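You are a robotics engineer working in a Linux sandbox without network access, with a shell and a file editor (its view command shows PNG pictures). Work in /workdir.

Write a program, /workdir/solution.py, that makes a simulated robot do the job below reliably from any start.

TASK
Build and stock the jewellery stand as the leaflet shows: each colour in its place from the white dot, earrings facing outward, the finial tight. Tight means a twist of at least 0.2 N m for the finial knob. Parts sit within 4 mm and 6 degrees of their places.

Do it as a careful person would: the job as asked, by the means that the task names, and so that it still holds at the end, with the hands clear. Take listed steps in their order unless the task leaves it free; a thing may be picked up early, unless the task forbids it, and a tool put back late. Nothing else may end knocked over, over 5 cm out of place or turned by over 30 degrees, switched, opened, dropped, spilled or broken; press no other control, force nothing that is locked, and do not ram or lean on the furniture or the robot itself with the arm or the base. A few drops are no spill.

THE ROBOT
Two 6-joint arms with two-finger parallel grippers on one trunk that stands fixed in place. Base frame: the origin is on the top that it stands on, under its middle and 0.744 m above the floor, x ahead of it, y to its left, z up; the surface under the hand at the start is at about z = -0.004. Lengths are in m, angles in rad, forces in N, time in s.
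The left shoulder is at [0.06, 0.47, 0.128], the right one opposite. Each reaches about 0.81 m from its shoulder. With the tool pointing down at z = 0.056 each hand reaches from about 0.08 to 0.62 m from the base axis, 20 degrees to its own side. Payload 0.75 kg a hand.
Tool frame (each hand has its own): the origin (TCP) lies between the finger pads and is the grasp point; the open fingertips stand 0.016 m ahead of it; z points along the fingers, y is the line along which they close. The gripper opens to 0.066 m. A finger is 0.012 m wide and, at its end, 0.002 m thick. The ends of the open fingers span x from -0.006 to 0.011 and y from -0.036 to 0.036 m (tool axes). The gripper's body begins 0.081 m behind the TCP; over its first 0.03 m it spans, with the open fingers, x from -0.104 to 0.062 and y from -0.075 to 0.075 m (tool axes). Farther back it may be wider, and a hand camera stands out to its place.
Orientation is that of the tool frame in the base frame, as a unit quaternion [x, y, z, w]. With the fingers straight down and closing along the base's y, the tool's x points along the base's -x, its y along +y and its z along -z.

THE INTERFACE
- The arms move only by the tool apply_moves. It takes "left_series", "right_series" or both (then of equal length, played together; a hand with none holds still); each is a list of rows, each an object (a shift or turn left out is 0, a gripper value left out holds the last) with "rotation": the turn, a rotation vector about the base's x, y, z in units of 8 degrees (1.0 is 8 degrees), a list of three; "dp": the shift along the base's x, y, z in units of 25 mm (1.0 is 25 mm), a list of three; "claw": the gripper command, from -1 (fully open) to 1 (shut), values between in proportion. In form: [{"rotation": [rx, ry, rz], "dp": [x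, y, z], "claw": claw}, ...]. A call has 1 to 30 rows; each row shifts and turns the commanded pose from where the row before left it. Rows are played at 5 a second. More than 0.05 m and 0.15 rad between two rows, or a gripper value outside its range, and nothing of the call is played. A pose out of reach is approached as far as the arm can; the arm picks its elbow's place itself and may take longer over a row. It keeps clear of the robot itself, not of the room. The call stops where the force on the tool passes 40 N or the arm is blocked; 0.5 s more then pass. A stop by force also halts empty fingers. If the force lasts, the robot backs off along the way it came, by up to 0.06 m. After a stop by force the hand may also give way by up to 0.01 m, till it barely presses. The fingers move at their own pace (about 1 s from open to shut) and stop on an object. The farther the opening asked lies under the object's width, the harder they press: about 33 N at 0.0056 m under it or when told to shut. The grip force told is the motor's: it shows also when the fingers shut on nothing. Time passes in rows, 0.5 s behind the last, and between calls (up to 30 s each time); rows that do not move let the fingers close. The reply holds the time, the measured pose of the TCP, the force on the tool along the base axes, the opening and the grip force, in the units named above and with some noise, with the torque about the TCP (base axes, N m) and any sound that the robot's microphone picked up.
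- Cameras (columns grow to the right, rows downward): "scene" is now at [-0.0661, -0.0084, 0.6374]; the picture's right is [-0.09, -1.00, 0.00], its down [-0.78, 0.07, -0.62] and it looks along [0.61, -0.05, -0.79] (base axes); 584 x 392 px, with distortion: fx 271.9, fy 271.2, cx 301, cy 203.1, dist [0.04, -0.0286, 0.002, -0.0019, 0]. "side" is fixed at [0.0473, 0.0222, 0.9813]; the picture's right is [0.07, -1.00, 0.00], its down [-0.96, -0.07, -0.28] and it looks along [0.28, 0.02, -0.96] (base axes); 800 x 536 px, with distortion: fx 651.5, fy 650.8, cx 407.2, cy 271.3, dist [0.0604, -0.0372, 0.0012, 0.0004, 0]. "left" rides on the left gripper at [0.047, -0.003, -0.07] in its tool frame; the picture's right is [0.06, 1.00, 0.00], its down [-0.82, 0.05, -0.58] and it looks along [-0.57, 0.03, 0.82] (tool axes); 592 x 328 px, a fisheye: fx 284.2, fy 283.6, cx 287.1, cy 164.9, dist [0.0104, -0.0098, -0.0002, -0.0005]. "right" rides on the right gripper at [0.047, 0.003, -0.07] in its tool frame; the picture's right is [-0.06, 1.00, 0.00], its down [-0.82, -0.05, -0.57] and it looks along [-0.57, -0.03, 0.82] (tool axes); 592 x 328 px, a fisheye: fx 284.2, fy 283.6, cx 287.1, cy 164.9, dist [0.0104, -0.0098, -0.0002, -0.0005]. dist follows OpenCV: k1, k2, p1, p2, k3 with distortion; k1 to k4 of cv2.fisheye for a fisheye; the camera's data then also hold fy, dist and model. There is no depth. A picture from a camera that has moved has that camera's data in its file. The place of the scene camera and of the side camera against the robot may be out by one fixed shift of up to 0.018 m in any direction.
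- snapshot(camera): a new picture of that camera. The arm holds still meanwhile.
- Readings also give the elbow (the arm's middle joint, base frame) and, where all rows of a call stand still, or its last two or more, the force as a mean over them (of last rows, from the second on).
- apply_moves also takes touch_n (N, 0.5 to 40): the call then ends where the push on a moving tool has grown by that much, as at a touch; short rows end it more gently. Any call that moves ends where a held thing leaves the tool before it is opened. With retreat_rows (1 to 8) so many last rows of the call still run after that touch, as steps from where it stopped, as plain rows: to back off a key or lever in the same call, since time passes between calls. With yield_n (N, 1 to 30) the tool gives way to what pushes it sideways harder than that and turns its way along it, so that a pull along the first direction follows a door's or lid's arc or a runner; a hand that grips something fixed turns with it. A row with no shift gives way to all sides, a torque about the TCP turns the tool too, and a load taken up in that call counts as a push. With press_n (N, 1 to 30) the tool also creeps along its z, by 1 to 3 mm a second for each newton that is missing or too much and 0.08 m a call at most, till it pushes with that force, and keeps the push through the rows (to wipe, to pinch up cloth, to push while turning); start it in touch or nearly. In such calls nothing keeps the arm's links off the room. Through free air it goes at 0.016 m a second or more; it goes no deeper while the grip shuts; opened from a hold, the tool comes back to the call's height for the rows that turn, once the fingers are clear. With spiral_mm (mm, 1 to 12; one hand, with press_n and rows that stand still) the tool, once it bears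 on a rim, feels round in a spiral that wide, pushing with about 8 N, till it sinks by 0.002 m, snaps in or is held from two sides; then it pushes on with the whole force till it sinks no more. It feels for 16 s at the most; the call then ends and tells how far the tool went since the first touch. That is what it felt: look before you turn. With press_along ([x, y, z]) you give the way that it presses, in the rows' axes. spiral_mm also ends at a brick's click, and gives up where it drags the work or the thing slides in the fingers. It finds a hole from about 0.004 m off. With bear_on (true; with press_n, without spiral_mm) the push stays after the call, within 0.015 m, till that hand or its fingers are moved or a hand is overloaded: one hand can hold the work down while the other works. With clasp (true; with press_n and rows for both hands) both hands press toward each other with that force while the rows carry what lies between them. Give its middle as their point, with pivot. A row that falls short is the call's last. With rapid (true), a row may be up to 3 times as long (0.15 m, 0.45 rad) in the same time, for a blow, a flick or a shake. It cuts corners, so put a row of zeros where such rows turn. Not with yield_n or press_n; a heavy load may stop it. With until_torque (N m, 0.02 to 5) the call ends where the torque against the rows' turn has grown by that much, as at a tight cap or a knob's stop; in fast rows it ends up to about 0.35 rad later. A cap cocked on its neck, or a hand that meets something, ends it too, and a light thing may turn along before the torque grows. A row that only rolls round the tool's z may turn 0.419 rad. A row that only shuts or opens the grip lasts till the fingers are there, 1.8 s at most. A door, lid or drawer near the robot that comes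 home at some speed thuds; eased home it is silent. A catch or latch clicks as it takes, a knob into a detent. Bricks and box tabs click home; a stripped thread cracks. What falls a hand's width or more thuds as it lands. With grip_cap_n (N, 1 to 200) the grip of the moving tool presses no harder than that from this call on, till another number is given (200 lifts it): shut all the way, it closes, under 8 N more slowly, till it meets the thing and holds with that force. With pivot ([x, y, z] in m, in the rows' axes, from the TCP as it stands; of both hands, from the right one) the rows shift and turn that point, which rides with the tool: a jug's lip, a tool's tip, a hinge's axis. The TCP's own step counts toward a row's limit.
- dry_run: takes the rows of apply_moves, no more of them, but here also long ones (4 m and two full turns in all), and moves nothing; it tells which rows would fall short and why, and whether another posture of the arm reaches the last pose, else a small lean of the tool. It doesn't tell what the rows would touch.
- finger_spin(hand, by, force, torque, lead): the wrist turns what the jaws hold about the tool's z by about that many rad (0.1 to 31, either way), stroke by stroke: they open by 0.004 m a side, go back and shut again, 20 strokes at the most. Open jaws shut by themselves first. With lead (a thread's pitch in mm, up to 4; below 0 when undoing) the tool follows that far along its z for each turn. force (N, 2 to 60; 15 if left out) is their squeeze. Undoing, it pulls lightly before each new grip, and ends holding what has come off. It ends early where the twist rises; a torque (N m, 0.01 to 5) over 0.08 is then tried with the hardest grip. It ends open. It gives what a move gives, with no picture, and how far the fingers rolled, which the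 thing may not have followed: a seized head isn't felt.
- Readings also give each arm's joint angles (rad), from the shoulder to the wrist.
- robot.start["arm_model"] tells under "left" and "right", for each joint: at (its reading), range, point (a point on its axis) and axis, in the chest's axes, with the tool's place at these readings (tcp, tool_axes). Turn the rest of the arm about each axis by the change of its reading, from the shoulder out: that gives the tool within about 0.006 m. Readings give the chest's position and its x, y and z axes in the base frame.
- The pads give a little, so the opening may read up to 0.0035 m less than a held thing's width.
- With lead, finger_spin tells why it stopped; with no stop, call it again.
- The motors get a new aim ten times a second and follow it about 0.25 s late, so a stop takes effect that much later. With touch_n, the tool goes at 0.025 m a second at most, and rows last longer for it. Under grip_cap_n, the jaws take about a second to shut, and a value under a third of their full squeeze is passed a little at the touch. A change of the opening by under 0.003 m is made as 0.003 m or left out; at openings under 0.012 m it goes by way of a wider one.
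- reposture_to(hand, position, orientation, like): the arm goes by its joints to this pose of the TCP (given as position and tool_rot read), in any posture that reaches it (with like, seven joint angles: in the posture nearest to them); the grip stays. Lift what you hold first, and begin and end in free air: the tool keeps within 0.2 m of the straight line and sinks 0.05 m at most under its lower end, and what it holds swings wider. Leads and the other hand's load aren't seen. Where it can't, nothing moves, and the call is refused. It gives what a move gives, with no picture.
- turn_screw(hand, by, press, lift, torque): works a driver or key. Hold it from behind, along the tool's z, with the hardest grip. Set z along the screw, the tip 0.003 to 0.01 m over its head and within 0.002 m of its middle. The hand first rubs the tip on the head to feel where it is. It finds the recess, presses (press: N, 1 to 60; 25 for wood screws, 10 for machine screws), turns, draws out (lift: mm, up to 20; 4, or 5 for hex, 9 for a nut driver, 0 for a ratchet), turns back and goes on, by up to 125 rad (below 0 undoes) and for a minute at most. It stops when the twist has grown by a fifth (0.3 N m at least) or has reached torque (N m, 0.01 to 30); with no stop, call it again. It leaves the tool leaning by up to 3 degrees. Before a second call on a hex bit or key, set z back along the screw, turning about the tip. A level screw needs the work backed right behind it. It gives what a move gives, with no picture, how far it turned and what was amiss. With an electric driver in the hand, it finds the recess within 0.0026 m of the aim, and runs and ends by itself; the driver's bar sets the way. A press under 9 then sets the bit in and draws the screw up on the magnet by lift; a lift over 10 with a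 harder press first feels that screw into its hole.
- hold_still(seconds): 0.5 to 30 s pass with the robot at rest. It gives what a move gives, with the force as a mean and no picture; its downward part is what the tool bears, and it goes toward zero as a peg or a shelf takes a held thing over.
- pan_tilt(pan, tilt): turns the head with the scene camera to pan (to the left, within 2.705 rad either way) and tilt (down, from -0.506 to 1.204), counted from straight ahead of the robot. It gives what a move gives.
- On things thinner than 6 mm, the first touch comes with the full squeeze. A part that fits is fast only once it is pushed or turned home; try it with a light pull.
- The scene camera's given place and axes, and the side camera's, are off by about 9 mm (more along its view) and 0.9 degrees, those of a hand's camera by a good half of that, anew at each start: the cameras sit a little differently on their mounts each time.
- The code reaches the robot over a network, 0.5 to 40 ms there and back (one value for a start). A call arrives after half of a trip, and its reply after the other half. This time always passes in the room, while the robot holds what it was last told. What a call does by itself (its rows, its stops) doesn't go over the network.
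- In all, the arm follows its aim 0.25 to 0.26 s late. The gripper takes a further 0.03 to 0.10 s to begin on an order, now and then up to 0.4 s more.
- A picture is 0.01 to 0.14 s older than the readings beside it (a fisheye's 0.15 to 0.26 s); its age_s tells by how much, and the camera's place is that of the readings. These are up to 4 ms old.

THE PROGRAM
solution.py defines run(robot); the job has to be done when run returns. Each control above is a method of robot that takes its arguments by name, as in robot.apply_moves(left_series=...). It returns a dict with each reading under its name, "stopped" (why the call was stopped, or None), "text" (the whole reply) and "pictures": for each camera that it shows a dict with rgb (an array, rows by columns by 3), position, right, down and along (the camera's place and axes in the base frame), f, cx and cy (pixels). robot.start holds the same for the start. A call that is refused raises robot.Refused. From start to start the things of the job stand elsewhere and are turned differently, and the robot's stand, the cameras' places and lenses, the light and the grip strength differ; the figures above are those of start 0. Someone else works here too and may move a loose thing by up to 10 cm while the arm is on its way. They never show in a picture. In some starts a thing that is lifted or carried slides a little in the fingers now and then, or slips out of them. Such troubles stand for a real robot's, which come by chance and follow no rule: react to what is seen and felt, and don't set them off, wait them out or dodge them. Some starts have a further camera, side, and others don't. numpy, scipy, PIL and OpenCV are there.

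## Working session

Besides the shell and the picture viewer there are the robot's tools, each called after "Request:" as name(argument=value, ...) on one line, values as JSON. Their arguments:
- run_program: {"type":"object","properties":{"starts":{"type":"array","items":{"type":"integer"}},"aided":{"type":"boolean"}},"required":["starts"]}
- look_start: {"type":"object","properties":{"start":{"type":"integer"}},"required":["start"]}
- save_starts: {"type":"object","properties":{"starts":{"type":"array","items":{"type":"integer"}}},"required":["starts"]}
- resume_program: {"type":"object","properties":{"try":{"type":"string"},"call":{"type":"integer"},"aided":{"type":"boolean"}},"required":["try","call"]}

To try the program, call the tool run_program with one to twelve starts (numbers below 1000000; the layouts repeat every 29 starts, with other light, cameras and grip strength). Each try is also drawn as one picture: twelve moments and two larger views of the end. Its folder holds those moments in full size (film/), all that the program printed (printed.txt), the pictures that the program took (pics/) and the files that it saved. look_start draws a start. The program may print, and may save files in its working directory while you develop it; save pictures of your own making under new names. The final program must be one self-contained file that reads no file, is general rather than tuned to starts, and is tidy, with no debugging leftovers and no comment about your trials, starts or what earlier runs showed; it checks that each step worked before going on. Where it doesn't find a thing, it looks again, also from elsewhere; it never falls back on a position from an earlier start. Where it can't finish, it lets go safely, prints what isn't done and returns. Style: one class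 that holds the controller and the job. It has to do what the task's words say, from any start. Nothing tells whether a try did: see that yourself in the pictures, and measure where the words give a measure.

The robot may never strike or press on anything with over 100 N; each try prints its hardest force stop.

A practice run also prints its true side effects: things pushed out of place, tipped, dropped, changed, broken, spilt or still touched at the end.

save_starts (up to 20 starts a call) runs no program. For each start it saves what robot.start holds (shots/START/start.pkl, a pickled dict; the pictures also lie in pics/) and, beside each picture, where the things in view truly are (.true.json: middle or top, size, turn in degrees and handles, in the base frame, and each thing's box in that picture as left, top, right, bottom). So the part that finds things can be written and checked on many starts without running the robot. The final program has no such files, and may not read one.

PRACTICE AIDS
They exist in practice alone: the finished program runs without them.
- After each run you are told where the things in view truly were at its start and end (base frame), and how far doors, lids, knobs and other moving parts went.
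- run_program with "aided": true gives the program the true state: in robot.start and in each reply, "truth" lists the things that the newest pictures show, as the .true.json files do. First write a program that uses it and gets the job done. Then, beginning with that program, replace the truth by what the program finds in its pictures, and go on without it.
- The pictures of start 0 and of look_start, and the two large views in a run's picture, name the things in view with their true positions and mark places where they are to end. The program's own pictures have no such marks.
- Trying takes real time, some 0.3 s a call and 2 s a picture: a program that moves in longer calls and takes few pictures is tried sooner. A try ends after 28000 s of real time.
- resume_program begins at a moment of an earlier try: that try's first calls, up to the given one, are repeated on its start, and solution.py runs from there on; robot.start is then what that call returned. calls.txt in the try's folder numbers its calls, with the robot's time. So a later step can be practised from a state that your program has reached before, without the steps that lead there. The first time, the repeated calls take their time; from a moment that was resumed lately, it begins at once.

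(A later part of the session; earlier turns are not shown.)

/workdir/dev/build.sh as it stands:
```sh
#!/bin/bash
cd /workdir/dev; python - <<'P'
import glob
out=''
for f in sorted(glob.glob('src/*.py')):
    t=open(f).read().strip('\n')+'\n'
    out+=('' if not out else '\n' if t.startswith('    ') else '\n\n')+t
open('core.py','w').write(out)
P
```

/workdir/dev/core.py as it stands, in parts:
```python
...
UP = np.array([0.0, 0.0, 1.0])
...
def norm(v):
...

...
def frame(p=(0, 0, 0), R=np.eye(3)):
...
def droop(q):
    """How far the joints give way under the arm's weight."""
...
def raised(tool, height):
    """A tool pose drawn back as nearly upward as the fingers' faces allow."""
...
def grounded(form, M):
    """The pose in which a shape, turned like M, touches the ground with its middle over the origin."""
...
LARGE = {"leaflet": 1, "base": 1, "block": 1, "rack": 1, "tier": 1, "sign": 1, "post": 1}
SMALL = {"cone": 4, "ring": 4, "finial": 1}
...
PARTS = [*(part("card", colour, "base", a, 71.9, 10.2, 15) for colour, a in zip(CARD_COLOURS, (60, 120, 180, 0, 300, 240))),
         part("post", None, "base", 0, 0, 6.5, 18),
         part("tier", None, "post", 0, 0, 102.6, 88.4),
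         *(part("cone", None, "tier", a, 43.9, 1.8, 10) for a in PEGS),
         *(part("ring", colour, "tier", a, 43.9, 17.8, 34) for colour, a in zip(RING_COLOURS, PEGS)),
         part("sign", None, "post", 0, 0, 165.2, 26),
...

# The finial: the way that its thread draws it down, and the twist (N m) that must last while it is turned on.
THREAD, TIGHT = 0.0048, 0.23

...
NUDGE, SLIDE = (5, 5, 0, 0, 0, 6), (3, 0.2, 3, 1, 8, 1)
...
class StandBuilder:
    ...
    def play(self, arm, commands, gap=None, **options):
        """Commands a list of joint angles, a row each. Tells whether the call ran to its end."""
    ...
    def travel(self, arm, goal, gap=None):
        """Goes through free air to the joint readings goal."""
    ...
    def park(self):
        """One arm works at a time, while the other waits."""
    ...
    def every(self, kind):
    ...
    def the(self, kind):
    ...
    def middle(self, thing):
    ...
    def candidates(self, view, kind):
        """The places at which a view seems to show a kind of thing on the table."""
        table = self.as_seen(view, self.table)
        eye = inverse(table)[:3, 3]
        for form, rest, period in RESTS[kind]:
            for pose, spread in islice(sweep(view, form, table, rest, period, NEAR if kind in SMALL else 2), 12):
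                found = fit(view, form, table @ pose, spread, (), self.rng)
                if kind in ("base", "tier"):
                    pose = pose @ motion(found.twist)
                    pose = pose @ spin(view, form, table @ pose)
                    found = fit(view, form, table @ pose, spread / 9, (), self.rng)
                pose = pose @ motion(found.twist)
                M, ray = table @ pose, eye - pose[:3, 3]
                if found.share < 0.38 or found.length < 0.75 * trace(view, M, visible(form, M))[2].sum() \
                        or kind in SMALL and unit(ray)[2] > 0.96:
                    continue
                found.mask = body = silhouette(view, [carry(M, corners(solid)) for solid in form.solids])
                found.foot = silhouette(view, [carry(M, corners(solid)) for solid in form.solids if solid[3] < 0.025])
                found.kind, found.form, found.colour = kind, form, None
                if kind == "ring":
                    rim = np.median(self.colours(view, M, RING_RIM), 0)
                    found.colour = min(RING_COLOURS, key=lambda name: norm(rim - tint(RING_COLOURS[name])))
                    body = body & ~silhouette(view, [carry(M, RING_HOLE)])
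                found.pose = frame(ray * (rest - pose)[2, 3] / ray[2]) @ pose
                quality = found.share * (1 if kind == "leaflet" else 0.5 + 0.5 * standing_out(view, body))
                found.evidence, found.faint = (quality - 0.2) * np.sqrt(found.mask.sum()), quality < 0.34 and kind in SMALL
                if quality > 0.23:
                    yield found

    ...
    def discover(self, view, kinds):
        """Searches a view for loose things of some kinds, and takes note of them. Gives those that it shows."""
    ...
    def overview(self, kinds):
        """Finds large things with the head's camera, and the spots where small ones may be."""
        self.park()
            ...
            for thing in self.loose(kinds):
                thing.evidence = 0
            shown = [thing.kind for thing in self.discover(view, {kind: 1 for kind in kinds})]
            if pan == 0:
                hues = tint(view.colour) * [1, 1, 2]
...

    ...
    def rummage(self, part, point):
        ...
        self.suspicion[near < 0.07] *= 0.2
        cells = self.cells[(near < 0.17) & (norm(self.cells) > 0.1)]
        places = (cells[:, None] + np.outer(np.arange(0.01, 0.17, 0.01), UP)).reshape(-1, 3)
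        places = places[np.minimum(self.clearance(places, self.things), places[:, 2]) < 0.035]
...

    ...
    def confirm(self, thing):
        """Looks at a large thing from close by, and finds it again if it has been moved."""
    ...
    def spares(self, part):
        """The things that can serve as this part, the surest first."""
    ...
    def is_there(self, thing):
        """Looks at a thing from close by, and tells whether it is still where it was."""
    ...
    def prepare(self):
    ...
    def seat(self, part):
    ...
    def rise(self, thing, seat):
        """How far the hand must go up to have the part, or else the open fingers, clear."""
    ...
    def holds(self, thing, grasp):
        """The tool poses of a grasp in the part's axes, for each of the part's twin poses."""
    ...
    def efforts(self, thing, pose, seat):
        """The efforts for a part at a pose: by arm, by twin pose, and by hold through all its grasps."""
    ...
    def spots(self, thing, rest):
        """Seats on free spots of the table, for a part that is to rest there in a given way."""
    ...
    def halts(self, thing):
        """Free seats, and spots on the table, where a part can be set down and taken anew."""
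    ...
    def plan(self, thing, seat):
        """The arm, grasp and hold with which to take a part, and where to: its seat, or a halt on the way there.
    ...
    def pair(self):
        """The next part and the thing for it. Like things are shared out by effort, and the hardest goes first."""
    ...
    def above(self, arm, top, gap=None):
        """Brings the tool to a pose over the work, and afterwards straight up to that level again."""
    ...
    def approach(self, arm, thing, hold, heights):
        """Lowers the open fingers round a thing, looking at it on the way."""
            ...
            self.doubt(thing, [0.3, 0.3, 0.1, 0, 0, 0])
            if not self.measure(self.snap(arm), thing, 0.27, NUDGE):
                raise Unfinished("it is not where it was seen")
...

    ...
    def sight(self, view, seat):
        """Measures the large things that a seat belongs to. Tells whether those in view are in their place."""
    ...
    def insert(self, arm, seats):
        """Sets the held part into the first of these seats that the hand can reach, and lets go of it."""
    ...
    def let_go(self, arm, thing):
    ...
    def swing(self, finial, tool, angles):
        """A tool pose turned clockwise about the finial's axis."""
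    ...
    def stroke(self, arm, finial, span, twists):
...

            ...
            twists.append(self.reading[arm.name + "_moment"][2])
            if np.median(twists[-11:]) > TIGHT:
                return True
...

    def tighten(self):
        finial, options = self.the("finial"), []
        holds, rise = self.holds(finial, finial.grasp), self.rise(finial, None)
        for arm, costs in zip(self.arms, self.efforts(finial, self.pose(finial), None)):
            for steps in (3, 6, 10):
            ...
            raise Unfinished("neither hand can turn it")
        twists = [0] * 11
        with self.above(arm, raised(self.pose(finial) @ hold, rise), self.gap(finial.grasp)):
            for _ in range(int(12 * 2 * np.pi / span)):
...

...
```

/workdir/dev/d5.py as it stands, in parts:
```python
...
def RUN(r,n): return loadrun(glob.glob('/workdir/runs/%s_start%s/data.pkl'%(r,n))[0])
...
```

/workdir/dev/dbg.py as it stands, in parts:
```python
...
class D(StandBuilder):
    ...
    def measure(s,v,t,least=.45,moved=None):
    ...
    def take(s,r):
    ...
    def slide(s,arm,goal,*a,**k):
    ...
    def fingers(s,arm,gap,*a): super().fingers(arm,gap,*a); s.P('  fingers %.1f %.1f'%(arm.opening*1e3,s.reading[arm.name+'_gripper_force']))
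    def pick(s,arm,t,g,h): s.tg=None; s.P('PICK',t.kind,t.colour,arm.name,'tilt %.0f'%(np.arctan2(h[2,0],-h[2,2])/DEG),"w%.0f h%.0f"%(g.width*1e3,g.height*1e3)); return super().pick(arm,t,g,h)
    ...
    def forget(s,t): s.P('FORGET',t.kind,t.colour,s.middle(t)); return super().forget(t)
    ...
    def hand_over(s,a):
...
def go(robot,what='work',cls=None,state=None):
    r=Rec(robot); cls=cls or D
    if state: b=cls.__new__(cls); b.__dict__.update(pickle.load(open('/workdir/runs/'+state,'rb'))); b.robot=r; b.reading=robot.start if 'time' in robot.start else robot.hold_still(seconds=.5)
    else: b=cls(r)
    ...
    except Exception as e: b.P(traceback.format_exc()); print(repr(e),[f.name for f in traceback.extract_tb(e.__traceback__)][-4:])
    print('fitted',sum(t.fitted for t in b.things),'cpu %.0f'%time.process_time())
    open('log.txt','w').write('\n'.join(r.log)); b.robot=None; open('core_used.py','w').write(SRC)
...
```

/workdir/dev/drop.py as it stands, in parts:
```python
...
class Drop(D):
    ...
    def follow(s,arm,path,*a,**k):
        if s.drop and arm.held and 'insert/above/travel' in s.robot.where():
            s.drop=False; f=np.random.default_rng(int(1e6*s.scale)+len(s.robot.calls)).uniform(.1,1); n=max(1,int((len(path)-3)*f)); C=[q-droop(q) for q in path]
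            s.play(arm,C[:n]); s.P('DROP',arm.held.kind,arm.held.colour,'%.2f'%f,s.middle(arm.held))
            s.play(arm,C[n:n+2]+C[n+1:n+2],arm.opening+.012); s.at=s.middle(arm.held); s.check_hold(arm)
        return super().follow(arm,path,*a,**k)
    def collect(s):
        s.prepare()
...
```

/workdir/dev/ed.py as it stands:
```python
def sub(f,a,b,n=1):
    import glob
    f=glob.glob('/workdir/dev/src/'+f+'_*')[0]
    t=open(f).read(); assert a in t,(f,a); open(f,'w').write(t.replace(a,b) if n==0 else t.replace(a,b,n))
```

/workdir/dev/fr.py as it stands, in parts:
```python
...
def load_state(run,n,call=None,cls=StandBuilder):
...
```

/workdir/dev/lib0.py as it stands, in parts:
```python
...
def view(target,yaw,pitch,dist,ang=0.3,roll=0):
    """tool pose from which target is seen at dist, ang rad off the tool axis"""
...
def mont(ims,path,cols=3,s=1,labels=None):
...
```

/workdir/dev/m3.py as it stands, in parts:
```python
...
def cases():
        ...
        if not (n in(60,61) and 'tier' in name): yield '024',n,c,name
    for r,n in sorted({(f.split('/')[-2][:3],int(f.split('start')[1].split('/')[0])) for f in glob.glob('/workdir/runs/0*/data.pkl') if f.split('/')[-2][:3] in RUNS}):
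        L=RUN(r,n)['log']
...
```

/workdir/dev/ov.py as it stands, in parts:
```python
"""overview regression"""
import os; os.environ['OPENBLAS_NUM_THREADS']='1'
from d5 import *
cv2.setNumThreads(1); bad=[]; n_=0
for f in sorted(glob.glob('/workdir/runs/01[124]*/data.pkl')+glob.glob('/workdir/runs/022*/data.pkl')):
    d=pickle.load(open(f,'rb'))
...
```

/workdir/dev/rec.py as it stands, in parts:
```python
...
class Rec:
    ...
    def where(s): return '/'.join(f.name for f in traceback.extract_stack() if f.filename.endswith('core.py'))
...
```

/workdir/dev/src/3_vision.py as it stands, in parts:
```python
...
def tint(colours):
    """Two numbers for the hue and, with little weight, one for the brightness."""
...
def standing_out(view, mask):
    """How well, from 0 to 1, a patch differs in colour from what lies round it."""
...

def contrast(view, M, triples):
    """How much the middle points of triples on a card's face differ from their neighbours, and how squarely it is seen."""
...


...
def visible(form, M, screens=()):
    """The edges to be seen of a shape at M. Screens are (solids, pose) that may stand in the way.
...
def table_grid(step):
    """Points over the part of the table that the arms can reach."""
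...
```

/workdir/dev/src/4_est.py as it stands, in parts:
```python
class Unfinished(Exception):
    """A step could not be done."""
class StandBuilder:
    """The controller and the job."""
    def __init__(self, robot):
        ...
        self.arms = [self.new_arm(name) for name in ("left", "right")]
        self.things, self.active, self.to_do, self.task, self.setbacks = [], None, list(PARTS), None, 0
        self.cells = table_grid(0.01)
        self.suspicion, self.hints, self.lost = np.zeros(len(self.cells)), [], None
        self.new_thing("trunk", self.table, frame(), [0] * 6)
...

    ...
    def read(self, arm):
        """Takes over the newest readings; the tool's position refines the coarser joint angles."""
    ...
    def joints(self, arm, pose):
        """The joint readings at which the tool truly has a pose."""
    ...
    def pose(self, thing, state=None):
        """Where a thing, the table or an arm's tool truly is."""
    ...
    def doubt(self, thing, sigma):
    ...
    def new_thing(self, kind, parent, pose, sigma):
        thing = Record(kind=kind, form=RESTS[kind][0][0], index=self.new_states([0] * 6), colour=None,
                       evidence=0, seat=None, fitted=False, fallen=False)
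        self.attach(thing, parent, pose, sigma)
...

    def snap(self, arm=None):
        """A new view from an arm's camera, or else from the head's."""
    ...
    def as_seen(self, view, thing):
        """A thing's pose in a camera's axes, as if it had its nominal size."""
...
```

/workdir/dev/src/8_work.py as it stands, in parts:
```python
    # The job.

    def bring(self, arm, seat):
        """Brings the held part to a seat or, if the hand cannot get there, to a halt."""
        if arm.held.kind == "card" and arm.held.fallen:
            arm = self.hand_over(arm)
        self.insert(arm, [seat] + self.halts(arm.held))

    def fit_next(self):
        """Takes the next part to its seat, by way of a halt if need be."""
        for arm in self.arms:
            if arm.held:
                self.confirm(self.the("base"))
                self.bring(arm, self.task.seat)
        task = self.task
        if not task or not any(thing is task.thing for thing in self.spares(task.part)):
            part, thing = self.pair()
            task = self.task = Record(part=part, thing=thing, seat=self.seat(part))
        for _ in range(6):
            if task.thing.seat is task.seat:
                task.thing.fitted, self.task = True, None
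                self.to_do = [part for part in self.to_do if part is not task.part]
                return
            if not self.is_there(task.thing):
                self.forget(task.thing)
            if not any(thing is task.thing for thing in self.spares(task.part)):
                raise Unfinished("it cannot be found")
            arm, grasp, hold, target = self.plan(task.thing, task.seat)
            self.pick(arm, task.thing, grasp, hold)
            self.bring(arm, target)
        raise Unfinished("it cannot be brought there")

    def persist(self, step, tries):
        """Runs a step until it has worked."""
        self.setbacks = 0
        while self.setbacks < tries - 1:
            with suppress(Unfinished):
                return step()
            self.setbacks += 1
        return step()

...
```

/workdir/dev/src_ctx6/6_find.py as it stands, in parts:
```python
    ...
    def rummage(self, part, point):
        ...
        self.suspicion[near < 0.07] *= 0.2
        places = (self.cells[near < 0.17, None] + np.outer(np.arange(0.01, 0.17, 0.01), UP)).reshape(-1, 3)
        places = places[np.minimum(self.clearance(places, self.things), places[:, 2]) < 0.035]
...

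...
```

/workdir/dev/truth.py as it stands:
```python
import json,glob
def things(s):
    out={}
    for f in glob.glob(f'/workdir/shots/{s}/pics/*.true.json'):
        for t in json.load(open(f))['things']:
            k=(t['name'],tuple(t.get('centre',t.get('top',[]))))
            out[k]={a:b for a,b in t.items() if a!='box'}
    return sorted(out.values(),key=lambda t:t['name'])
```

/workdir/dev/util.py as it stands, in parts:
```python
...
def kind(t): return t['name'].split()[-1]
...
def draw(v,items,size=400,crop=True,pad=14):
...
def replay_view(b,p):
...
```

View /tmp/v/b.png

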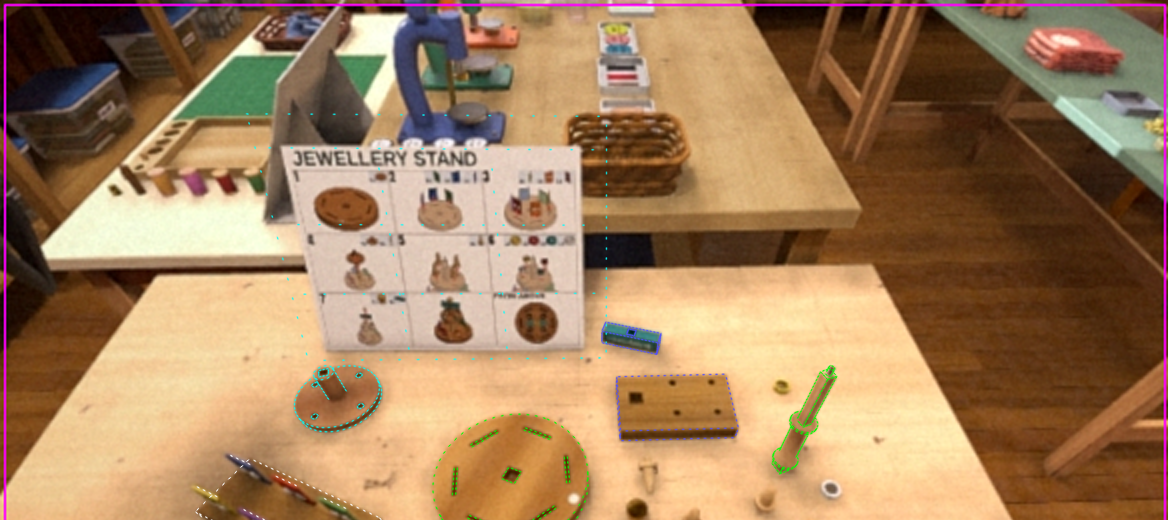

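```bash
cd /workdir/dev && cat > ov2.py <<'E'
"""second-overview regression (calibrated state)"""
import os; os.environ['OPENBLAS_NUM_THREADS']='1'
from fr import *
cv2.setNumThreads(1); ims=[]
F=sorted(f for f in glob.glob('/workdir/runs/0*/data.pkl') if glob.glob(f.replace('data.pkl','state_*')))
for f in F:
    r,n=f.split('/')[-2].split('_start')
    if len(sys.argv)>1 and r+'_'+n not in sys.argv: continue
    b,d=load_state(r,n); P=[p for p in d['shots'] if p['cam']=='scene' and 'prepare' in p['tag'] and abs(p['read']['head pan, tilt'][0])<.1]
    if len(P)<2: continue
    K={k:1 for k in LARGE if k!='base'}; b.things=[t for t in b.things if t.kind not in K and t.kind not in SMALL and t.kind!='card']; b.decoys=[]
    v=replay_view(b,P[1]); S=b.discover(v,K); T=things(int(n)%29); T=list(T.values()) if isinstance(T,dict) else T
    bad=[k for k in K if not [s for s in S if s.kind==k] or any(norm((b.middle(b.the(k))-t['centre'])[:2])>.03 for t in T if kind(t)==k)]
    print(r,n,bad,end='; '); L=b.every('leaflet')
    if L: ims.append(draw(v,[(b.as_seen(v,L[0]),np.repeat(visible(L[0].form,b.as_seen(v,L[0])),1,0))],240))
mont(ims,'/tmp/v/b.png',6)
E
python ov2.py 031_63; python - <<'E'
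from ed import sub
sub('6','''                found.pose = frame(ray * (rest - pose)[2, 3] / ray[2]) @ pose
                quality = found.share * (1 if kind == "leaflet" else 0.5 + 0.5 * standing_out(view, body))
                found.evidence, found.faint = (quality - 0.2) * np.sqrt(found.mask.sum()), quality < 0.34 and kind in SMALL
                if quality > 0.23:
''','''                oversize = (rest - pose)[2, 3] / ray[2]
                found.pose = frame(ray * oversize) @ pose
                quality = found.share * (1 - 2 * abs(oversize) if kind == "leaflet" else 0.5 + 0.5 * standing_out(view, body))
                letdowns = sum(k == kind and norm(place - found.pose[:3, 3]) < 0.04 for k, place in self.decoys)
                found.evidence = (quality - 0.2) * np.sqrt(found.mask.sum()) * 0.7 ** letdowns
                found.faint = quality < 0.34 and kind in SMALL
                if quality > 0.23 and norm(found.pose[:3, 3]) < (0.9 if kind == "leaflet" else 0.8):
''')
sub('6','''            thing.evidence = 0
            if attempt % 2 or''','''            thing.evidence = 0
            self.decoys.append((thing.kind, self.pose(thing)[:3, 3] / self.scale))
            if attempt % 2 or''')
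sub('4','self.suspicion, self.hints, self.lost = np.zeros(len(self.cells)), [], None','self.suspicion, self.hints, self.decoys, self.lost = np.zeros(len(self.cells)), [], [], None')
E
./build.sh; echo; python ov2.py; python ov.py
```

```text
031 63 []; 
017 17 []; 017 21 []; 022 32 []; 022 34 []; 022 37 ['tier', 'post']; 022 39 []; 022 49 []; 022 52 []; 022 56 []; 023 34 []; 023 37 []; 023 49 []; 023 56 []; 024 60 []; 024 61 []; 024 65 []; 024 70 []; 029 62 []; 029 63 []; 029 64 []; 029 66 []; 031 61 []; 031 62 []; 031 63 []; 031 67 []; 29 [(5, 'tier', 'off')]
```

View /tmp/v/b.png

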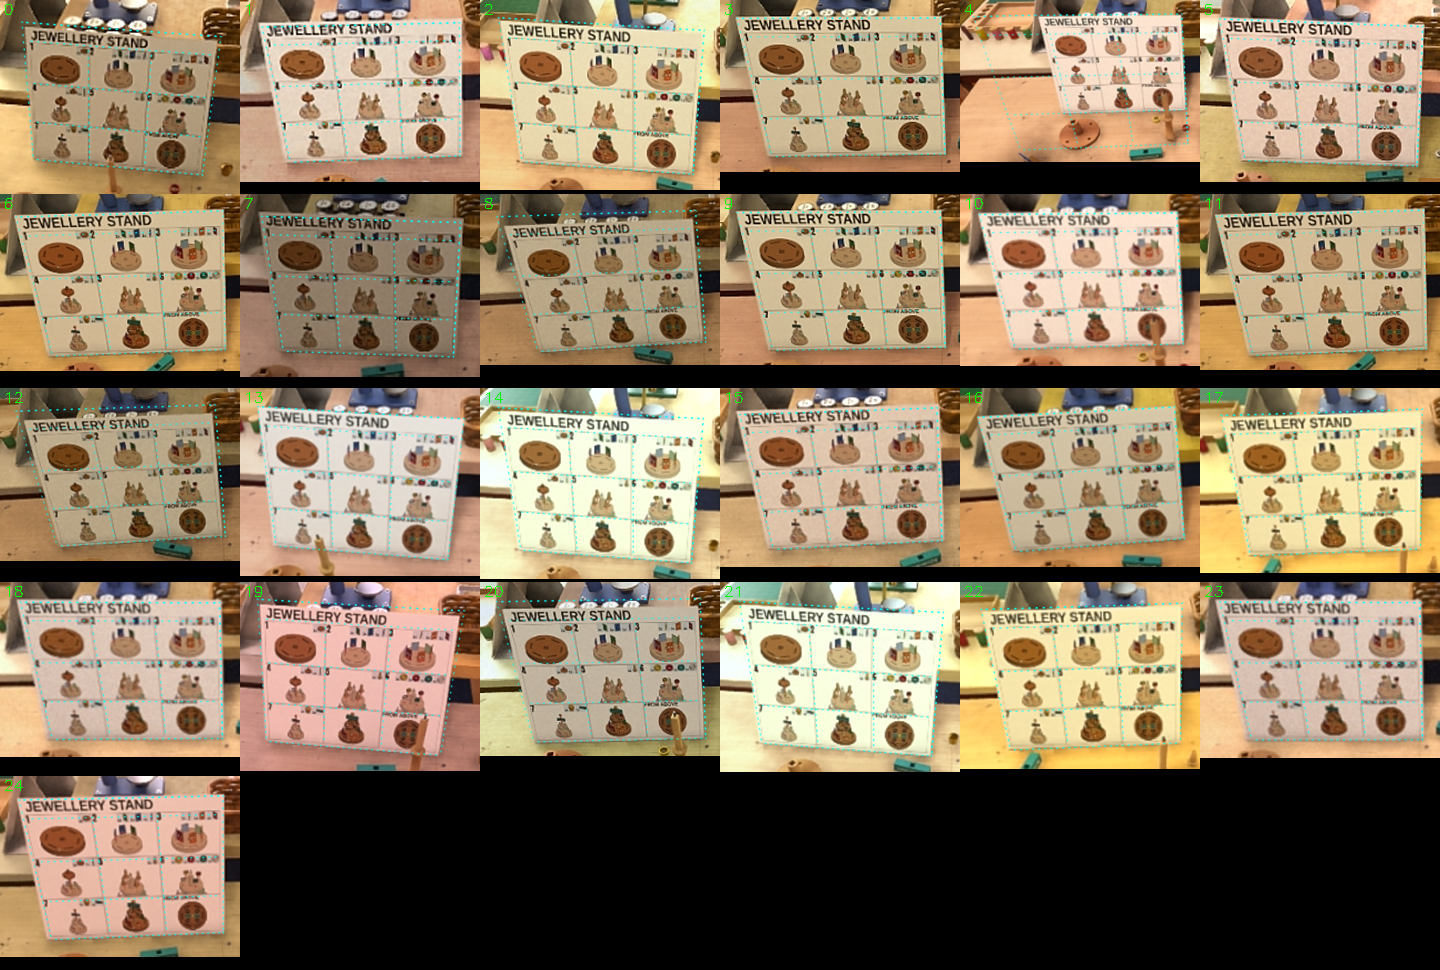

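```bash
cd /workdir/dev && cat > ov3.py <<'E'
import os; os.environ['OPENBLAS_NUM_THREADS']='1'
from fr import *
d=RUN('031',63); print([(k,p['read']['head pan, tilt'][0]) for k,p in enumerate(d['shots'][:45]) if p['cam']=='scene'])
for r,n in (('022',37),('031',63),('022',56),('024',61)):
  b,d=load_state(r,n); P=[p for p in d['shots'] if p['cam']=='scene' and 'prepare' in p['tag'] and abs(p['read']['head pan, tilt'][0])<.1]
  v=replay_view(b,P[1]); b.decoys=[]
  for rep in range(2):
    C=sorted(b.candidates(v,'leaflet'),key=lambda f:-f.share); out=[]
    for f in C:
        c=np.argwhere(f.mask).mean(0)
        if all(norm(c-o)>12 for o in out) and len(out)<3:
            out.append(c); T=tint(v.colour[f.mask>0]); print(n,f.pose[:2,3],'h%.2f sh%.2f ev%.0f even%.2f'%(f.form.height,f.share,f.evidence,np.mean(norm(T-np.median(T,0))<.08)),end=' | ')
    print()
E
python ov3.py
```

```text
[(0, 0.002), (19, 0.002), (20, 0.401), (40, -0.002), (42, -0.002)]
37 [0.53 0.26] h0.29 sh0.61 ev45 even0.71 | 37 [0.53 0.12] h0.32 sh0.55 ev35 even0.48 | 37 [0.53 0.39] h0.29 sh0.52 ev38 even0.60 | 
37 [0.53 0.26] h0.29 sh0.60 ev44 even0.71 | 37 [0.53 0.12] h0.32 sh0.55 ev35 even0.48 | 37 [0.52 0.39] h0.31 sh0.52 ev35 even0.59 | 
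63 [0.54 0.23] h0.29 sh0.68 ev55 even0.74 | 63 [0.54 0.1 ] h0.32 sh0.56 ev37 even0.49 | 63 [0.53 0.37] h0.31 sh0.52 ev36 even0.52 | 
63 [0.54 0.23] h0.29 sh0.68 ev55 even0.74 | 63 [0.54 0.1 ] h0.29 sh0.57 ev39 even0.50 | 63 [0.53 0.37] h0.31 sh0.52 ev36 even0.52 | 
56 [0.53 0.28] h0.31 sh0.62 ev52 even0.71 | 56 [0.54 0.15] h0.29 sh0.54 ev43 even0.48 | 56 [0.51 0.41] h0.29 sh0.49 ev39 even0.59 | 
56 [0.53 0.28] h0.31 sh0.61 ev52 even0.71 | 56 [0.54 0.14] h0.31 sh0.54 ev37 even0.50 | 56 [ 0.62 -0.11] h0.31 sh0.49 ev28 even0.31 | 
61 [0.56 0.17] h0.31 sh0.74 ev51 even0.74 | 61 [0.54 0.02] h0.34 sh0.57 ev45 even0.51 | 61 [0.57 0.33] h0.34 sh0.57 ev43 even0.64 | 
61 [0.56 0.17] h0.32 sh0.74 ev62 even0.74 | 61 [0.54 0.02] h0.34 sh0.58 ev46 even0.51 | 61 [0.57 0.33] h0.32 sh0.55 ev39 even0.64 | 
```

```bash
cd /workdir/dev && python - <<'E'
from ed import sub
sub('3','''def contrast(view''','''def plainness(view, mask):
    """The share of a patch that has its main colour."""
    tints = tint(view.colour[mask > 0])
    return np.mean(norm(tints - np.median(tints, 0)) < 0.08)


def contrast(view''')
sub('6','''                quality = found.share * (1 - 2 * abs(oversize) if kind == "leaflet" else 0.5 + 0.5 * standing_out(view, body))
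''','''                looks = plainness(view, body) - abs(oversize) if kind == "leaflet" else 0.5 + 0.5 * standing_out(view, body)
                quality = found.share * looks
''')
sub('7','''            if not self.measure(self.snap(arm), thing, 0.27, NUDGE):''','''            if self.measure(self.snap(arm), thing, 0.27, NUDGE) is False:''')
sub('6','''cells = self.cells[(near < 0.17) & (norm(self.cells) > 0.1)]
        places = (cells[:, None] +''','''places = (self.cells[near < 0.17, None] +''')
sub('4','''        self.cells = table_grid(0.01)
''','''        self.cells = np.array([cell for cell in table_grid(0.01) if 0.08 < norm(cell) < 0.78])
''')
E
./build.sh; python ov2.py & python ov.py; wait; grep "stroke" ../runs/031_start61/log.txt | awk '{printf "%s ", $NF}' | tail -c 260; echo;  grep "stroke" ../runs/031_start62/log.txt | awk '{printf "%s ", $NF}' | tail -c 200; echo; grep "stroke" ../runs/031_start67/log.txt | awk '{printf "%s ", $NF}' | tail -c 200; grep fingers ../runs/031_start6[127]/log.txt | grep -v " 0\.[0-9]$" | awk '{print $1,$NF}' | sed 's/:[0-9]*//' | sort | uniq -c | sort -rn | head -5; cat ../runs/031_start61/*.txt | grep -i "twist\|turned\|went" | head -5; ls ../runs/031_start61 | grep -v state_
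```

```text
017 17 []; 017 21 []; 022 32 []; 022 34 []; 022 37 []; 022 39 []; 022 49 []; 022 52 []; 022 56 []; 023 34 []; 023 37 []; 023 49 []; 023 56 []; 024 60 []; 024 61 []; 024 65 []; 024 70 []; 029 62 []; 029 63 []; 029 64 []; 029 66 []; 031 61 []; 031 62 []; 031 63 []; 031 67 []; 29 [(5, 'tier', 'off')]
.09 0.06 0.04 0.08 0.13 0.07 0.02 0.04 0.04 0.05 0.08 0.00 0.08 0.06 0.01 0.08 0.02 0.11 0.09 0.05 -0.02 0.07 0.09 0.07 0.07 0.03 0.01 0.04 0.06 0.10 0.06 0.05 0.07 0.08 0.07 0.10 0.05 0.05 0.06 0.06 0.07 0.11 0.13 0.09 0.27 0.24 0.23 0.23 0.32 0.33 0.28 0.24 
0.07 0.00 0.01 0.04 0.01 0.04 0.05 0.03 0.04 0.00 0.05 0.06 0.03 0.04 0.05 0.03 0.03 0.00 0.03 0.02 0.08 0.02 0.03 0.06 0.06 0.04 0.00 0.05 0.08 0.18 0.23 0.30 0.31 0.24 0.20 0.28 0.23 0.18 0.29 0.30 
0.04 0.07 0.05 0.09 0.01 0.08 0.05 0.07 0.06 0.08 0.05 0.06 0.08 0.10 0.04 0.04 0.07 0.01 0.12 0.07 0.02 0.04 0.08 0.07 0.04 0.07 0.04 0.03 0.02 0.11 0.07 0.10 0.06 0.24 0.27 0.21 0.28 0.36 0.32 0.27       7 ../runs/031_start61/log.txt fingers
      6 ../runs/031_start67/log.txt fingers
      6 ../runs/031_start62/log.txt fingers
      6 ../runs/031_start61/log.txt 23.1
      6 ../runs/031_start61/log.txt 23.0
calls.txt
core_used.py
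data.pkl
film
film.png
log.txt
pics
printed.txt
solution.py
```

```bash
cd /workdir/dev && python - <<'E'
from d5 import *
for r,n in (('031',61),('031',62),('031',67),('023',37),('023',56)):
    d=RUN(r,n); back=[];fw=[];rest=[];free={1:[],-1:[]}; last=None
    for c in d['calls']:
        if c[0]!='apply_moves': continue
        h='left' if 'left_series' in c[1] else 'right'; m=c[2][h+'_moment'][2]; q=c[2][h+'_joint angles'][6]
        if c[3].endswith('tighten/follow/play'): back.append(m)
        if 'stroke' in c[3]: fw.append((m,c[2].get(h+'_mean force',[0,0,0])[2],q))
        if 'approach' in c[3] and last and abs(q-last)>.004: free[int(np.sign(q-last))].append(m)
        last=q
    fw=np.array(fw)
    print(n,h,'back %.3f+-%.3f'%(np.mean(back),np.std(back)),'running %.3f+-%.3f'%(fw[:-20,0].mean(),fw[:-20,0].std()),len(fw)); print(fw[-14:].T)
print(d['calls'][-9][2]['text'][:900])
E
```

```text
61 left back -0.060+-0.032 running 0.064+-0.028 166
[[ 0.06  0.06  0.07  0.11  0.13  0.09  0.27  0.24  0.23  0.23  0.32  0.33  0.28  0.24]
 [ 0.   -0.15 -0.23 -0.01  4.72  5.63  5.12 10.36 -0.22  1.04 -0.08  0.98  0.15  0.87]
 [-0.13 -0.49 -0.8  -1.07  0.61  0.45  0.09 -0.11 -0.3  -0.48 -0.64 -0.79 -0.94 -1.06]]
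62 right back -0.012+-0.019 running 0.038+-0.022 144
[[ 0.    0.05  0.08  0.18  0.23  0.3   0.31  0.24  0.2   0.28  0.23  0.18  0.29  0.3 ]
 [ 6.43  0.06  6.7   5.7   7.09 11.93 10.82 11.74  7.75 10.66  5.52 14.73  5.15 13.99]
 [ 0.05  0.31  0.57  0.82  0.95  1.08  1.21  1.34  1.47  1.6   1.74  1.87  1.99  2.13]]
67 right back -0.035+-0.020 running 0.052+-0.023 138
[[ 0.04  0.03  0.02  0.11  0.07  0.1   0.06  0.24  0.27  0.21  0.28  0.36  0.32  0.27]
 [ 2.93  0.01  0.18  0.03 -0.27  0.09  4.4   5.07  5.52  9.1  10.28  6.67  0.58 10.23]
 [-0.1   0.19  0.46  0.74  1.01  1.26 -1.2  -0.94 -0.81 -0.67 -0.54 -0.4  -0.26 -0.11]]
37 left back -0.009+-0.024 running 0.042+-0.020 158
[[ 0.05  0.03  0.04  0.02  0.07  0.    0.01  0.04  0.06  0.25  0.3   0.27  0.3   0.25]
 [ 8.26  4.8   5.54  7.01  1.27  2.73 13.25  6.48  6.98  6.2  11.81 16.3  17.35 16.16]
 [-0.6  -0.86 -1.12 -1.38 -1.64 -1.91  0.42  0.17 -0.09 -0.34 -0.46 -0.59 -0.73 -0.86]]
56 left back -0.019+-0.017 running 0.041+-0.021 161
[[ 0.03  0.05 -0.01  0.03  0.03  0.04  0.04  0.1   0.2   0.25  0.33  0.39  0.41  0.3 ]
 [ 5.48  4.71 11.16 13.22  9.31  6.35 -0.3  12.76  5.64 16.26 14.68 15.11 15.09 12.77]
 [-1.87 -2.13 -2.4  -0.04 -0.31 -0.56 -0.82 -1.09 -1.33 -1.46 -1.59 -1.71 -1.84 -1.98]]
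time: 1973.2
left_position: [0.3266, 0.1522, 0.2224]
left_tool_rot: [0.962, 0.273, 0.007, 0.012]
left_wrist_force: [1.2, -2.5, 14.2]
left_mean force: [1.93, -2.6, 15.11]
left_moment: [0.12, -0.02, 0.39]
left_opening: 0.0257
left_gripper_force: 33.5
left_joint angles: [0.874, 0.169, 0.0, 1.374, -0.003, 1.569, -1.714]
left_elbow: [0.13, 0.3861, 0.414]
right_position: [0.2641, -0.4914, 0.3481]
right_tool_rot: [0.049, 0.993, -0.003, 0.104]
right_wrist_force: [1.3, 0.5, 1.5]
right_mean force: [2.78, 0.46, 2.02]
right_moment: [-0.04, -0.08, 0.0]
right_opening: 0.0397
right_gripper_force: 0.1
right_joint angles: [-0.11, -0.552, 0.0, 1.679, 0.005, 1.808, -0.01]
right_elbow: [-0.046, -0.4581, 0.4149]
left joints allow a turn about the tool's z of: [1.222, -4.712]
chest position: [-0.0001, 0.0, 0.1281]
chest axes: [[1.0, 0.0, 0.0001], [0.0, 1.0, 0.0001], [-0.0001, -0.0001, 1.0]]
head pan, tilt: [0
```

```bash
cd /workdir && grep "STATE tighten" runs/031_start62/log.txt
c=$(grep "STATE tighten" runs/031_start62/log.txt | cut -d' ' -f1); cat > solution.py <<E
import os; os.environ['OPENBLAS_NUM_THREADS']='1'
import sys; sys.path.insert(0,'/workdir/dev')
from drop import *
class X(Drop):
    def job(s):
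        s.decoys=[]; s.take(s.robot.hold_still(seconds=.5)); arm=s.arms[1]; s.active=None; arm.command=arm.q-droop(arm.q); arm.unsure=1
        s.travel(arm,arm.q+.1); s.travel(arm,arm.q-.1); s.confirm(s.the('base'))
        f=s.the('finial'); s.doubt(f,[0,0,4,0,0,0]); s.is_there(f); holds=s.holds(f,f.grasp); costs=s.efforts(f,s.pose(f),None)[1]
        worst=np.max([np.roll(costs,k,0) for k in range(7)],0); hold=holds.reshape(-1,4,4)[worst.argmin()]; span=90*DEG
        def yaw(): s.snap(arm); return [t['yaw'] for t in s.robot.truth if kind(t)=='base']
        with s.above(arm,raised(s.pose(f)@hold,.035),s.gap(f.grasp)):
            for deep,lead in ((0,0),(10,0),(0,3),(10,3),(5,3),(10,5),(0,5)):
                s.sight(s.snap(arm),f.seat); h=frame(-UP*deep*MM)@hold; s.approach(arm,f,h,[0]); s.fingers(arm,0); start=s.pose(arm); T=[];F=[]
                for a in np.arange(1,13)*7.5*DEG:
                    s.slide(arm,frame(UP*((s.pose(arm)-start)[2,3]-lead*MM))@s.swing(f,start,a),.015,free=False); T.append(s.reading['right_moment'][2]); F.append(arm.force[2])
                print(deep,lead,np.array(T),'mean %.3f F %.1f dz %.1f o %.1f'%(np.mean(T[2:]),np.mean(F),(s.pose(arm)-start)[2,3]*1e3,arm.opening*1e3),yaw())
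                s.let_go(arm,f); s.follow(arm,s.joints(arm,s.swing(f,s.pose(f)@hold,np.linspace(span,0,20))))
def run(robot): go(robot,'job',X,'031_start62/state_$c.pkl')
E
```

```text
489 t1209 STATE tighten
```

Request:
resume_program(try="031_start62", call=743, aided=true)

```text
start 62: the program ran to its end; ended at 1863 s after 158 calls; force stops 0; side effects: none; picture: runs/032_start62/film.png
truly, at the start (base frame, m): jewellery stand base middle [0.231, -0.053, 0.012], turned -87.0 degrees; stand post middle [0.383, -0.018, 0.098], turned -171.0 degrees; ring tier middle [0.385, 0.144, 0.029], turned 16.0 degrees; header sign middle [0.474, 0.281, 0.012], turned -15.0 degrees; ring cone middle [0.494, -0.094, 0.024], turned 23.0 degrees; resin ring middle [0.369, -0.461, 0.004], turned 49.0 degrees; ring cone middle [0.437, -0.176, 0.024], turned 94.0 degrees; resin ring middle [0.295, -0.187, 0.004], turned -36.0 degrees; ring cone middle [0.514, -0.3, 0.024], turned -69.0 degrees; resin ring middle [0.264, -0.422, 0.004], turned 33.0 degrees; ring cone middle [0.307, -0.242, 0.024], turned -1.0 degrees; resin ring middle [0.225, -0.369, 0.004], turned -102.0 degrees; drop earring card middle [0.256, 0.203, 0.033], turned -92.0 degrees; drop earring card middle [0.206, 0.134, 0.033], turned -92.0 degrees; drop earring card middle [0.21, 0.275, 0.033], turned -92.0 degrees; drop earring card middle [0.254, 0.133, 0.033], turned -92.0 degrees
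truly, at the end (base frame, m): jewellery stand base middle [0.217, -0.061, 0.012], turned 33.0 degrees; stand post middle [0.217, -0.061, 0.103], turned -59.0 degrees; ring tier middle [0.217, -0.061, 0.137], turned 31.0 degrees; header sign middle [0.217, -0.061, 0.18], turned 29.0 degrees; ring cone middle [0.296, 0.099, 0.009], turned 125.0 degrees; resin ring middle [0.369, -0.461, 0.004], turned 49.0 degrees; ring cone middle [0.437, -0.176, 0.024], turned 94.0 degrees; resin ring middle [0.295, -0.187, 0.004], turned -36.0 degrees; ring cone middle [0.514, -0.3, 0.024], turned -69.0 degrees; resin ring middle [0.264, -0.422, 0.004], turned 33.0 degrees; ring cone middle [0.175, -0.05, 0.133], turned 112.0 degrees; resin ring middle [0.175, -0.049, 0.129], turned 167.0 degrees; drop earring card middle [0.256, 0.203, 0.033], turned -92.0 degrees; drop earring card middle [0.206, 0.134, 0.033], turned -92.0 degrees; drop earring card middle [0.21, 0.275, 0.033], turned -92.0 degrees; drop earring card middle [0.254, 0.133, 0.033], turned -92.0 degrees
0 0 [0.28 0.3  0.24 0.25 0.21 0.17 0.24 0.2  0.2  0.18 0.22 0.2 ] mean 0.211 F 0.6 dz -0.3 o 25.2 [-152.0]
10 0 [0.08 0.3  0.14 0.24 0.26 0.22 0.24 0.23 0.25 0.27 0.3  0.28] mean 0.243 F 0.4 dz -0.9 o 24.2 [129.0]
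0 3 [0.25 0.2  0.31 0.26 0.13 0.34 0.31 0.21 0.27 0.34 0.24 0.21] mean 0.262 F 2.4 dz -2.0 o 25.5 [125.0]
10 3 [0.4  0.31 0.28 0.38 0.41 0.32 0.33 0.34 0.4  0.35 0.31 0.32] mean 0.344 F 3.1 dz -3.3 o 22.9 [96.0]
5 3 [0.29 0.36 0.24 0.33 0.36 0.32 0.22 0.31 0.33 0.34 0.29 0.28] mean 0.302 F 1.7 dz -1.3 o 25.5 [73.0]
10 5 [0.38 0.4  0.37 0.36 0.38 0.4  0.43 0.38 0.3  0.36 0.38 0.36] mean 0.372 F 2.2 dz -3.4 o 22.9 [42.0]
0 5 [0.18 0.24 0.28 0.23 0.29 0.37 0.31 0.12 0.32 0.33 0.24 0.22] mean 0.271 F 1.3 dz -2.7 o 25.5 [33.0]
fitted 6 cpu 4
```

```bash
cd /workdir/dev && python - <<'E'
from ed import sub
sub('3z','''# The finial: the way that its thread draws it down, and the twist (N m) that must last while it is turned on.
THREAD, TIGHT = 0.0048, 0.23''','''# The finial: the way that its thread draws it down, and the twist (N m) that it must take beyond the wrist's friction.
THREAD, TIGHT = 0.0048, 0.22''')
sub('7','''            if np.median(twists[-11:]) > TIGHT:''','''            if sum(np.array(twists) > TIGHT + min(np.median(twists), 0.07)) > 7:''')
sub('7','''        twists = [0] * 11
''','''        twists = [0]
''')
sub('7','''        holds, rise = self.holds(finial, finial.grasp), self.rise(finial, None)
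''','''        holds, rise = frame(-UP * 0.006) @ self.holds(finial, finial.grasp), self.rise(finial, None) + 0.006
''')
sub('7','''    def tighten(self):
''','''    def tighten(self):
        """Screws the finial down stroke by stroke, with a deep grip that does not slip so soon."""
''')
sub('4','self.things, self.active, self.to_do, self.task, self.setbacks = [], None, list(PARTS), None, 0','self.things, self.active, self.task, self.setbacks, self.tight = [], None, None, 0, False')
sub('4','fitted=False','fitted=None')
open('src/8_work.py','w').write('''    # The job.

    @property
    def to_do(self):
        return [part for part in PARTS if not any(thing.fitted is part for thing in self.things)]

    def bring(self, arm, seat):
        """Brings the held part to a seat or, if the hand cannot get there, to a halt."""
        if arm.held.kind == "card" and arm.held.fallen:
            arm = self.hand_over(arm)
        self.insert(arm, [seat] + self.halts(arm.held))

    def fit_next(self):
        """Takes the next part to its seat, by way of a halt if need be."""
        for arm in self.arms:
            if arm.held:
                self.confirm(self.the("base"))
                self.bring(arm, self.task.seat)
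        task = self.task
        if not task or not any(thing is task.thing for thing in self.spares(task.part)):
            part, thing = self.pair()
            task = self.task = Record(part=part, thing=thing, seat=self.seat(part))
        for _ in range(6):
            if task.thing.seat is task.seat:
                task.thing.fitted, self.task = task.part, None
                return
            if not self.is_there(task.thing):
                self.forget(task.thing)
            if not any(thing is task.thing for thing in self.spares(task.part)):
                raise Unfinished("it cannot be found")
            arm, grasp, hold, target = self.plan(task.thing, task.seat)
            self.pick(arm, task.thing, grasp, hold)
            self.bring(arm, target)
        raise Unfinished("it cannot be brought there")

    def persist(self, step, tries):
        """Runs a step until it has worked."""
        self.setbacks = 0
        while self.setbacks < tries - 1:
            with suppress(Unfinished):
                return step()
            self.setbacks += 1
        return step()

    def inspect(self):
        """Looks whether the cards, cones and rings still sit in their places."""
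        for thing in self.things[::-1]:
            if thing.fitted and thing.kind in ("card", "cone", "ring"):
                with suppress(Unfinished):
                    if not self.is_there(thing):
                        self.forget(thing)

    def fit_all(self):
        for _ in range(2 * len(PARTS)):
            if not self.to_do:
                return
            self.persist(self.fit_next, 8)
            if self.setbacks:
                self.inspect()
        raise Unfinished("the parts do not stay in their places")

    def work(self):
        try:
            self.prepare()
            self.fit_all()
            self.persist(self.tighten, 3)
            self.tight = True
            self.inspect()
            self.fit_all()
        except (Unfinished, ValueError, self.robot.Refused) as trouble:
            names = [part.name for part in self.to_do] + ["the last look" if self.tight else "tightening the finial"]
            print("Stopped at: %s (%s). Not done: %s." % (names[0], trouble, ", ".join(names)))
        for arm in self.arms:
            with suppress(Unfinished):
                if arm.held:
                    rests = frame(), grounded(arm.held.form, self.pose(arm.held))
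                    self.insert(arm, [spot for rest in rests for spot in self.spots(arm.held, rest)])
        with suppress(Unfinished):
            self.park()


def run(robot):
    StandBuilder(robot).work()
''')
t=open('drop.py').read()
t=t[:t.index('    def collect')]+'''    low=False; want=None
    @property
    def to_do(s): return [p for p in super().to_do if s.want is None or p is s.want]
    def trial(s,ks,dropped=(),prep=True):
        if prep: s.prepare()
        for k in ks:
            s.want=PARTS[k]; s.task=None; s.drop=k in dropped; s.inlift=s.low and s.rng.random()<.6
            try: s.persist(s.fit_next,6); print('OK',PARTS[k].name)
            except Unfinished:
                print('FAIL',PARTS[k].name)
                if any(a.held for a in s.arms): break
        s.park()
'''
t=t.replace("'insert/above/travel' in s.robot.where()","('pick/above/slide' if s.inlift else 'insert/above/travel') in s.robot.where()").replace("uniform(.1,1)","uniform(*((.4,1.3) if s.inlift else (0,.35) if s.low else (.1,1)))").replace("s.play(arm,C[:n]);","C+=C[-1:]*5; s.play(arm,C[:n]);").replace("arm.opening+.012","arm.opening+(.005 if s.low else .012)")
open('drop.py','w').write(t)
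t=open('dbg.py').read().replace("sum(t.fitted for t in b.things)","sum(bool(t.fitted) for t in b.things)")
t=t.replace("b.robot=r; b.reading=","relink(b); b.robot=r; b.reading=")+'''
def relink(b):
    def same(p): return [x for x in PARTS if x.name==p.name and np.allclose(x.place,p.place)][0]
    for t in b.things:
        if t.fitted and t.fitted is not True: t.fitted=same(t.fitted)
    if b.task: b.task.part=same(b.task.part)
    if b.__dict__.get('want'): b.want=same(b.want)
'''
open('dbg.py','w').write(t)
E
./build.sh; cd ..; cat > solution.py <<'E'
import os; os.environ['OPENBLAS_NUM_THREADS']='1'
import sys; sys.path.insert(0,'/workdir/dev')
from drop import *
class X(Drop):
    low=True
    def job(s): K=range(6); s.trial(K,K); s.inspect(); s.park()
def run(robot): go(robot,'job',X)
E
```

```text
(no output)
```

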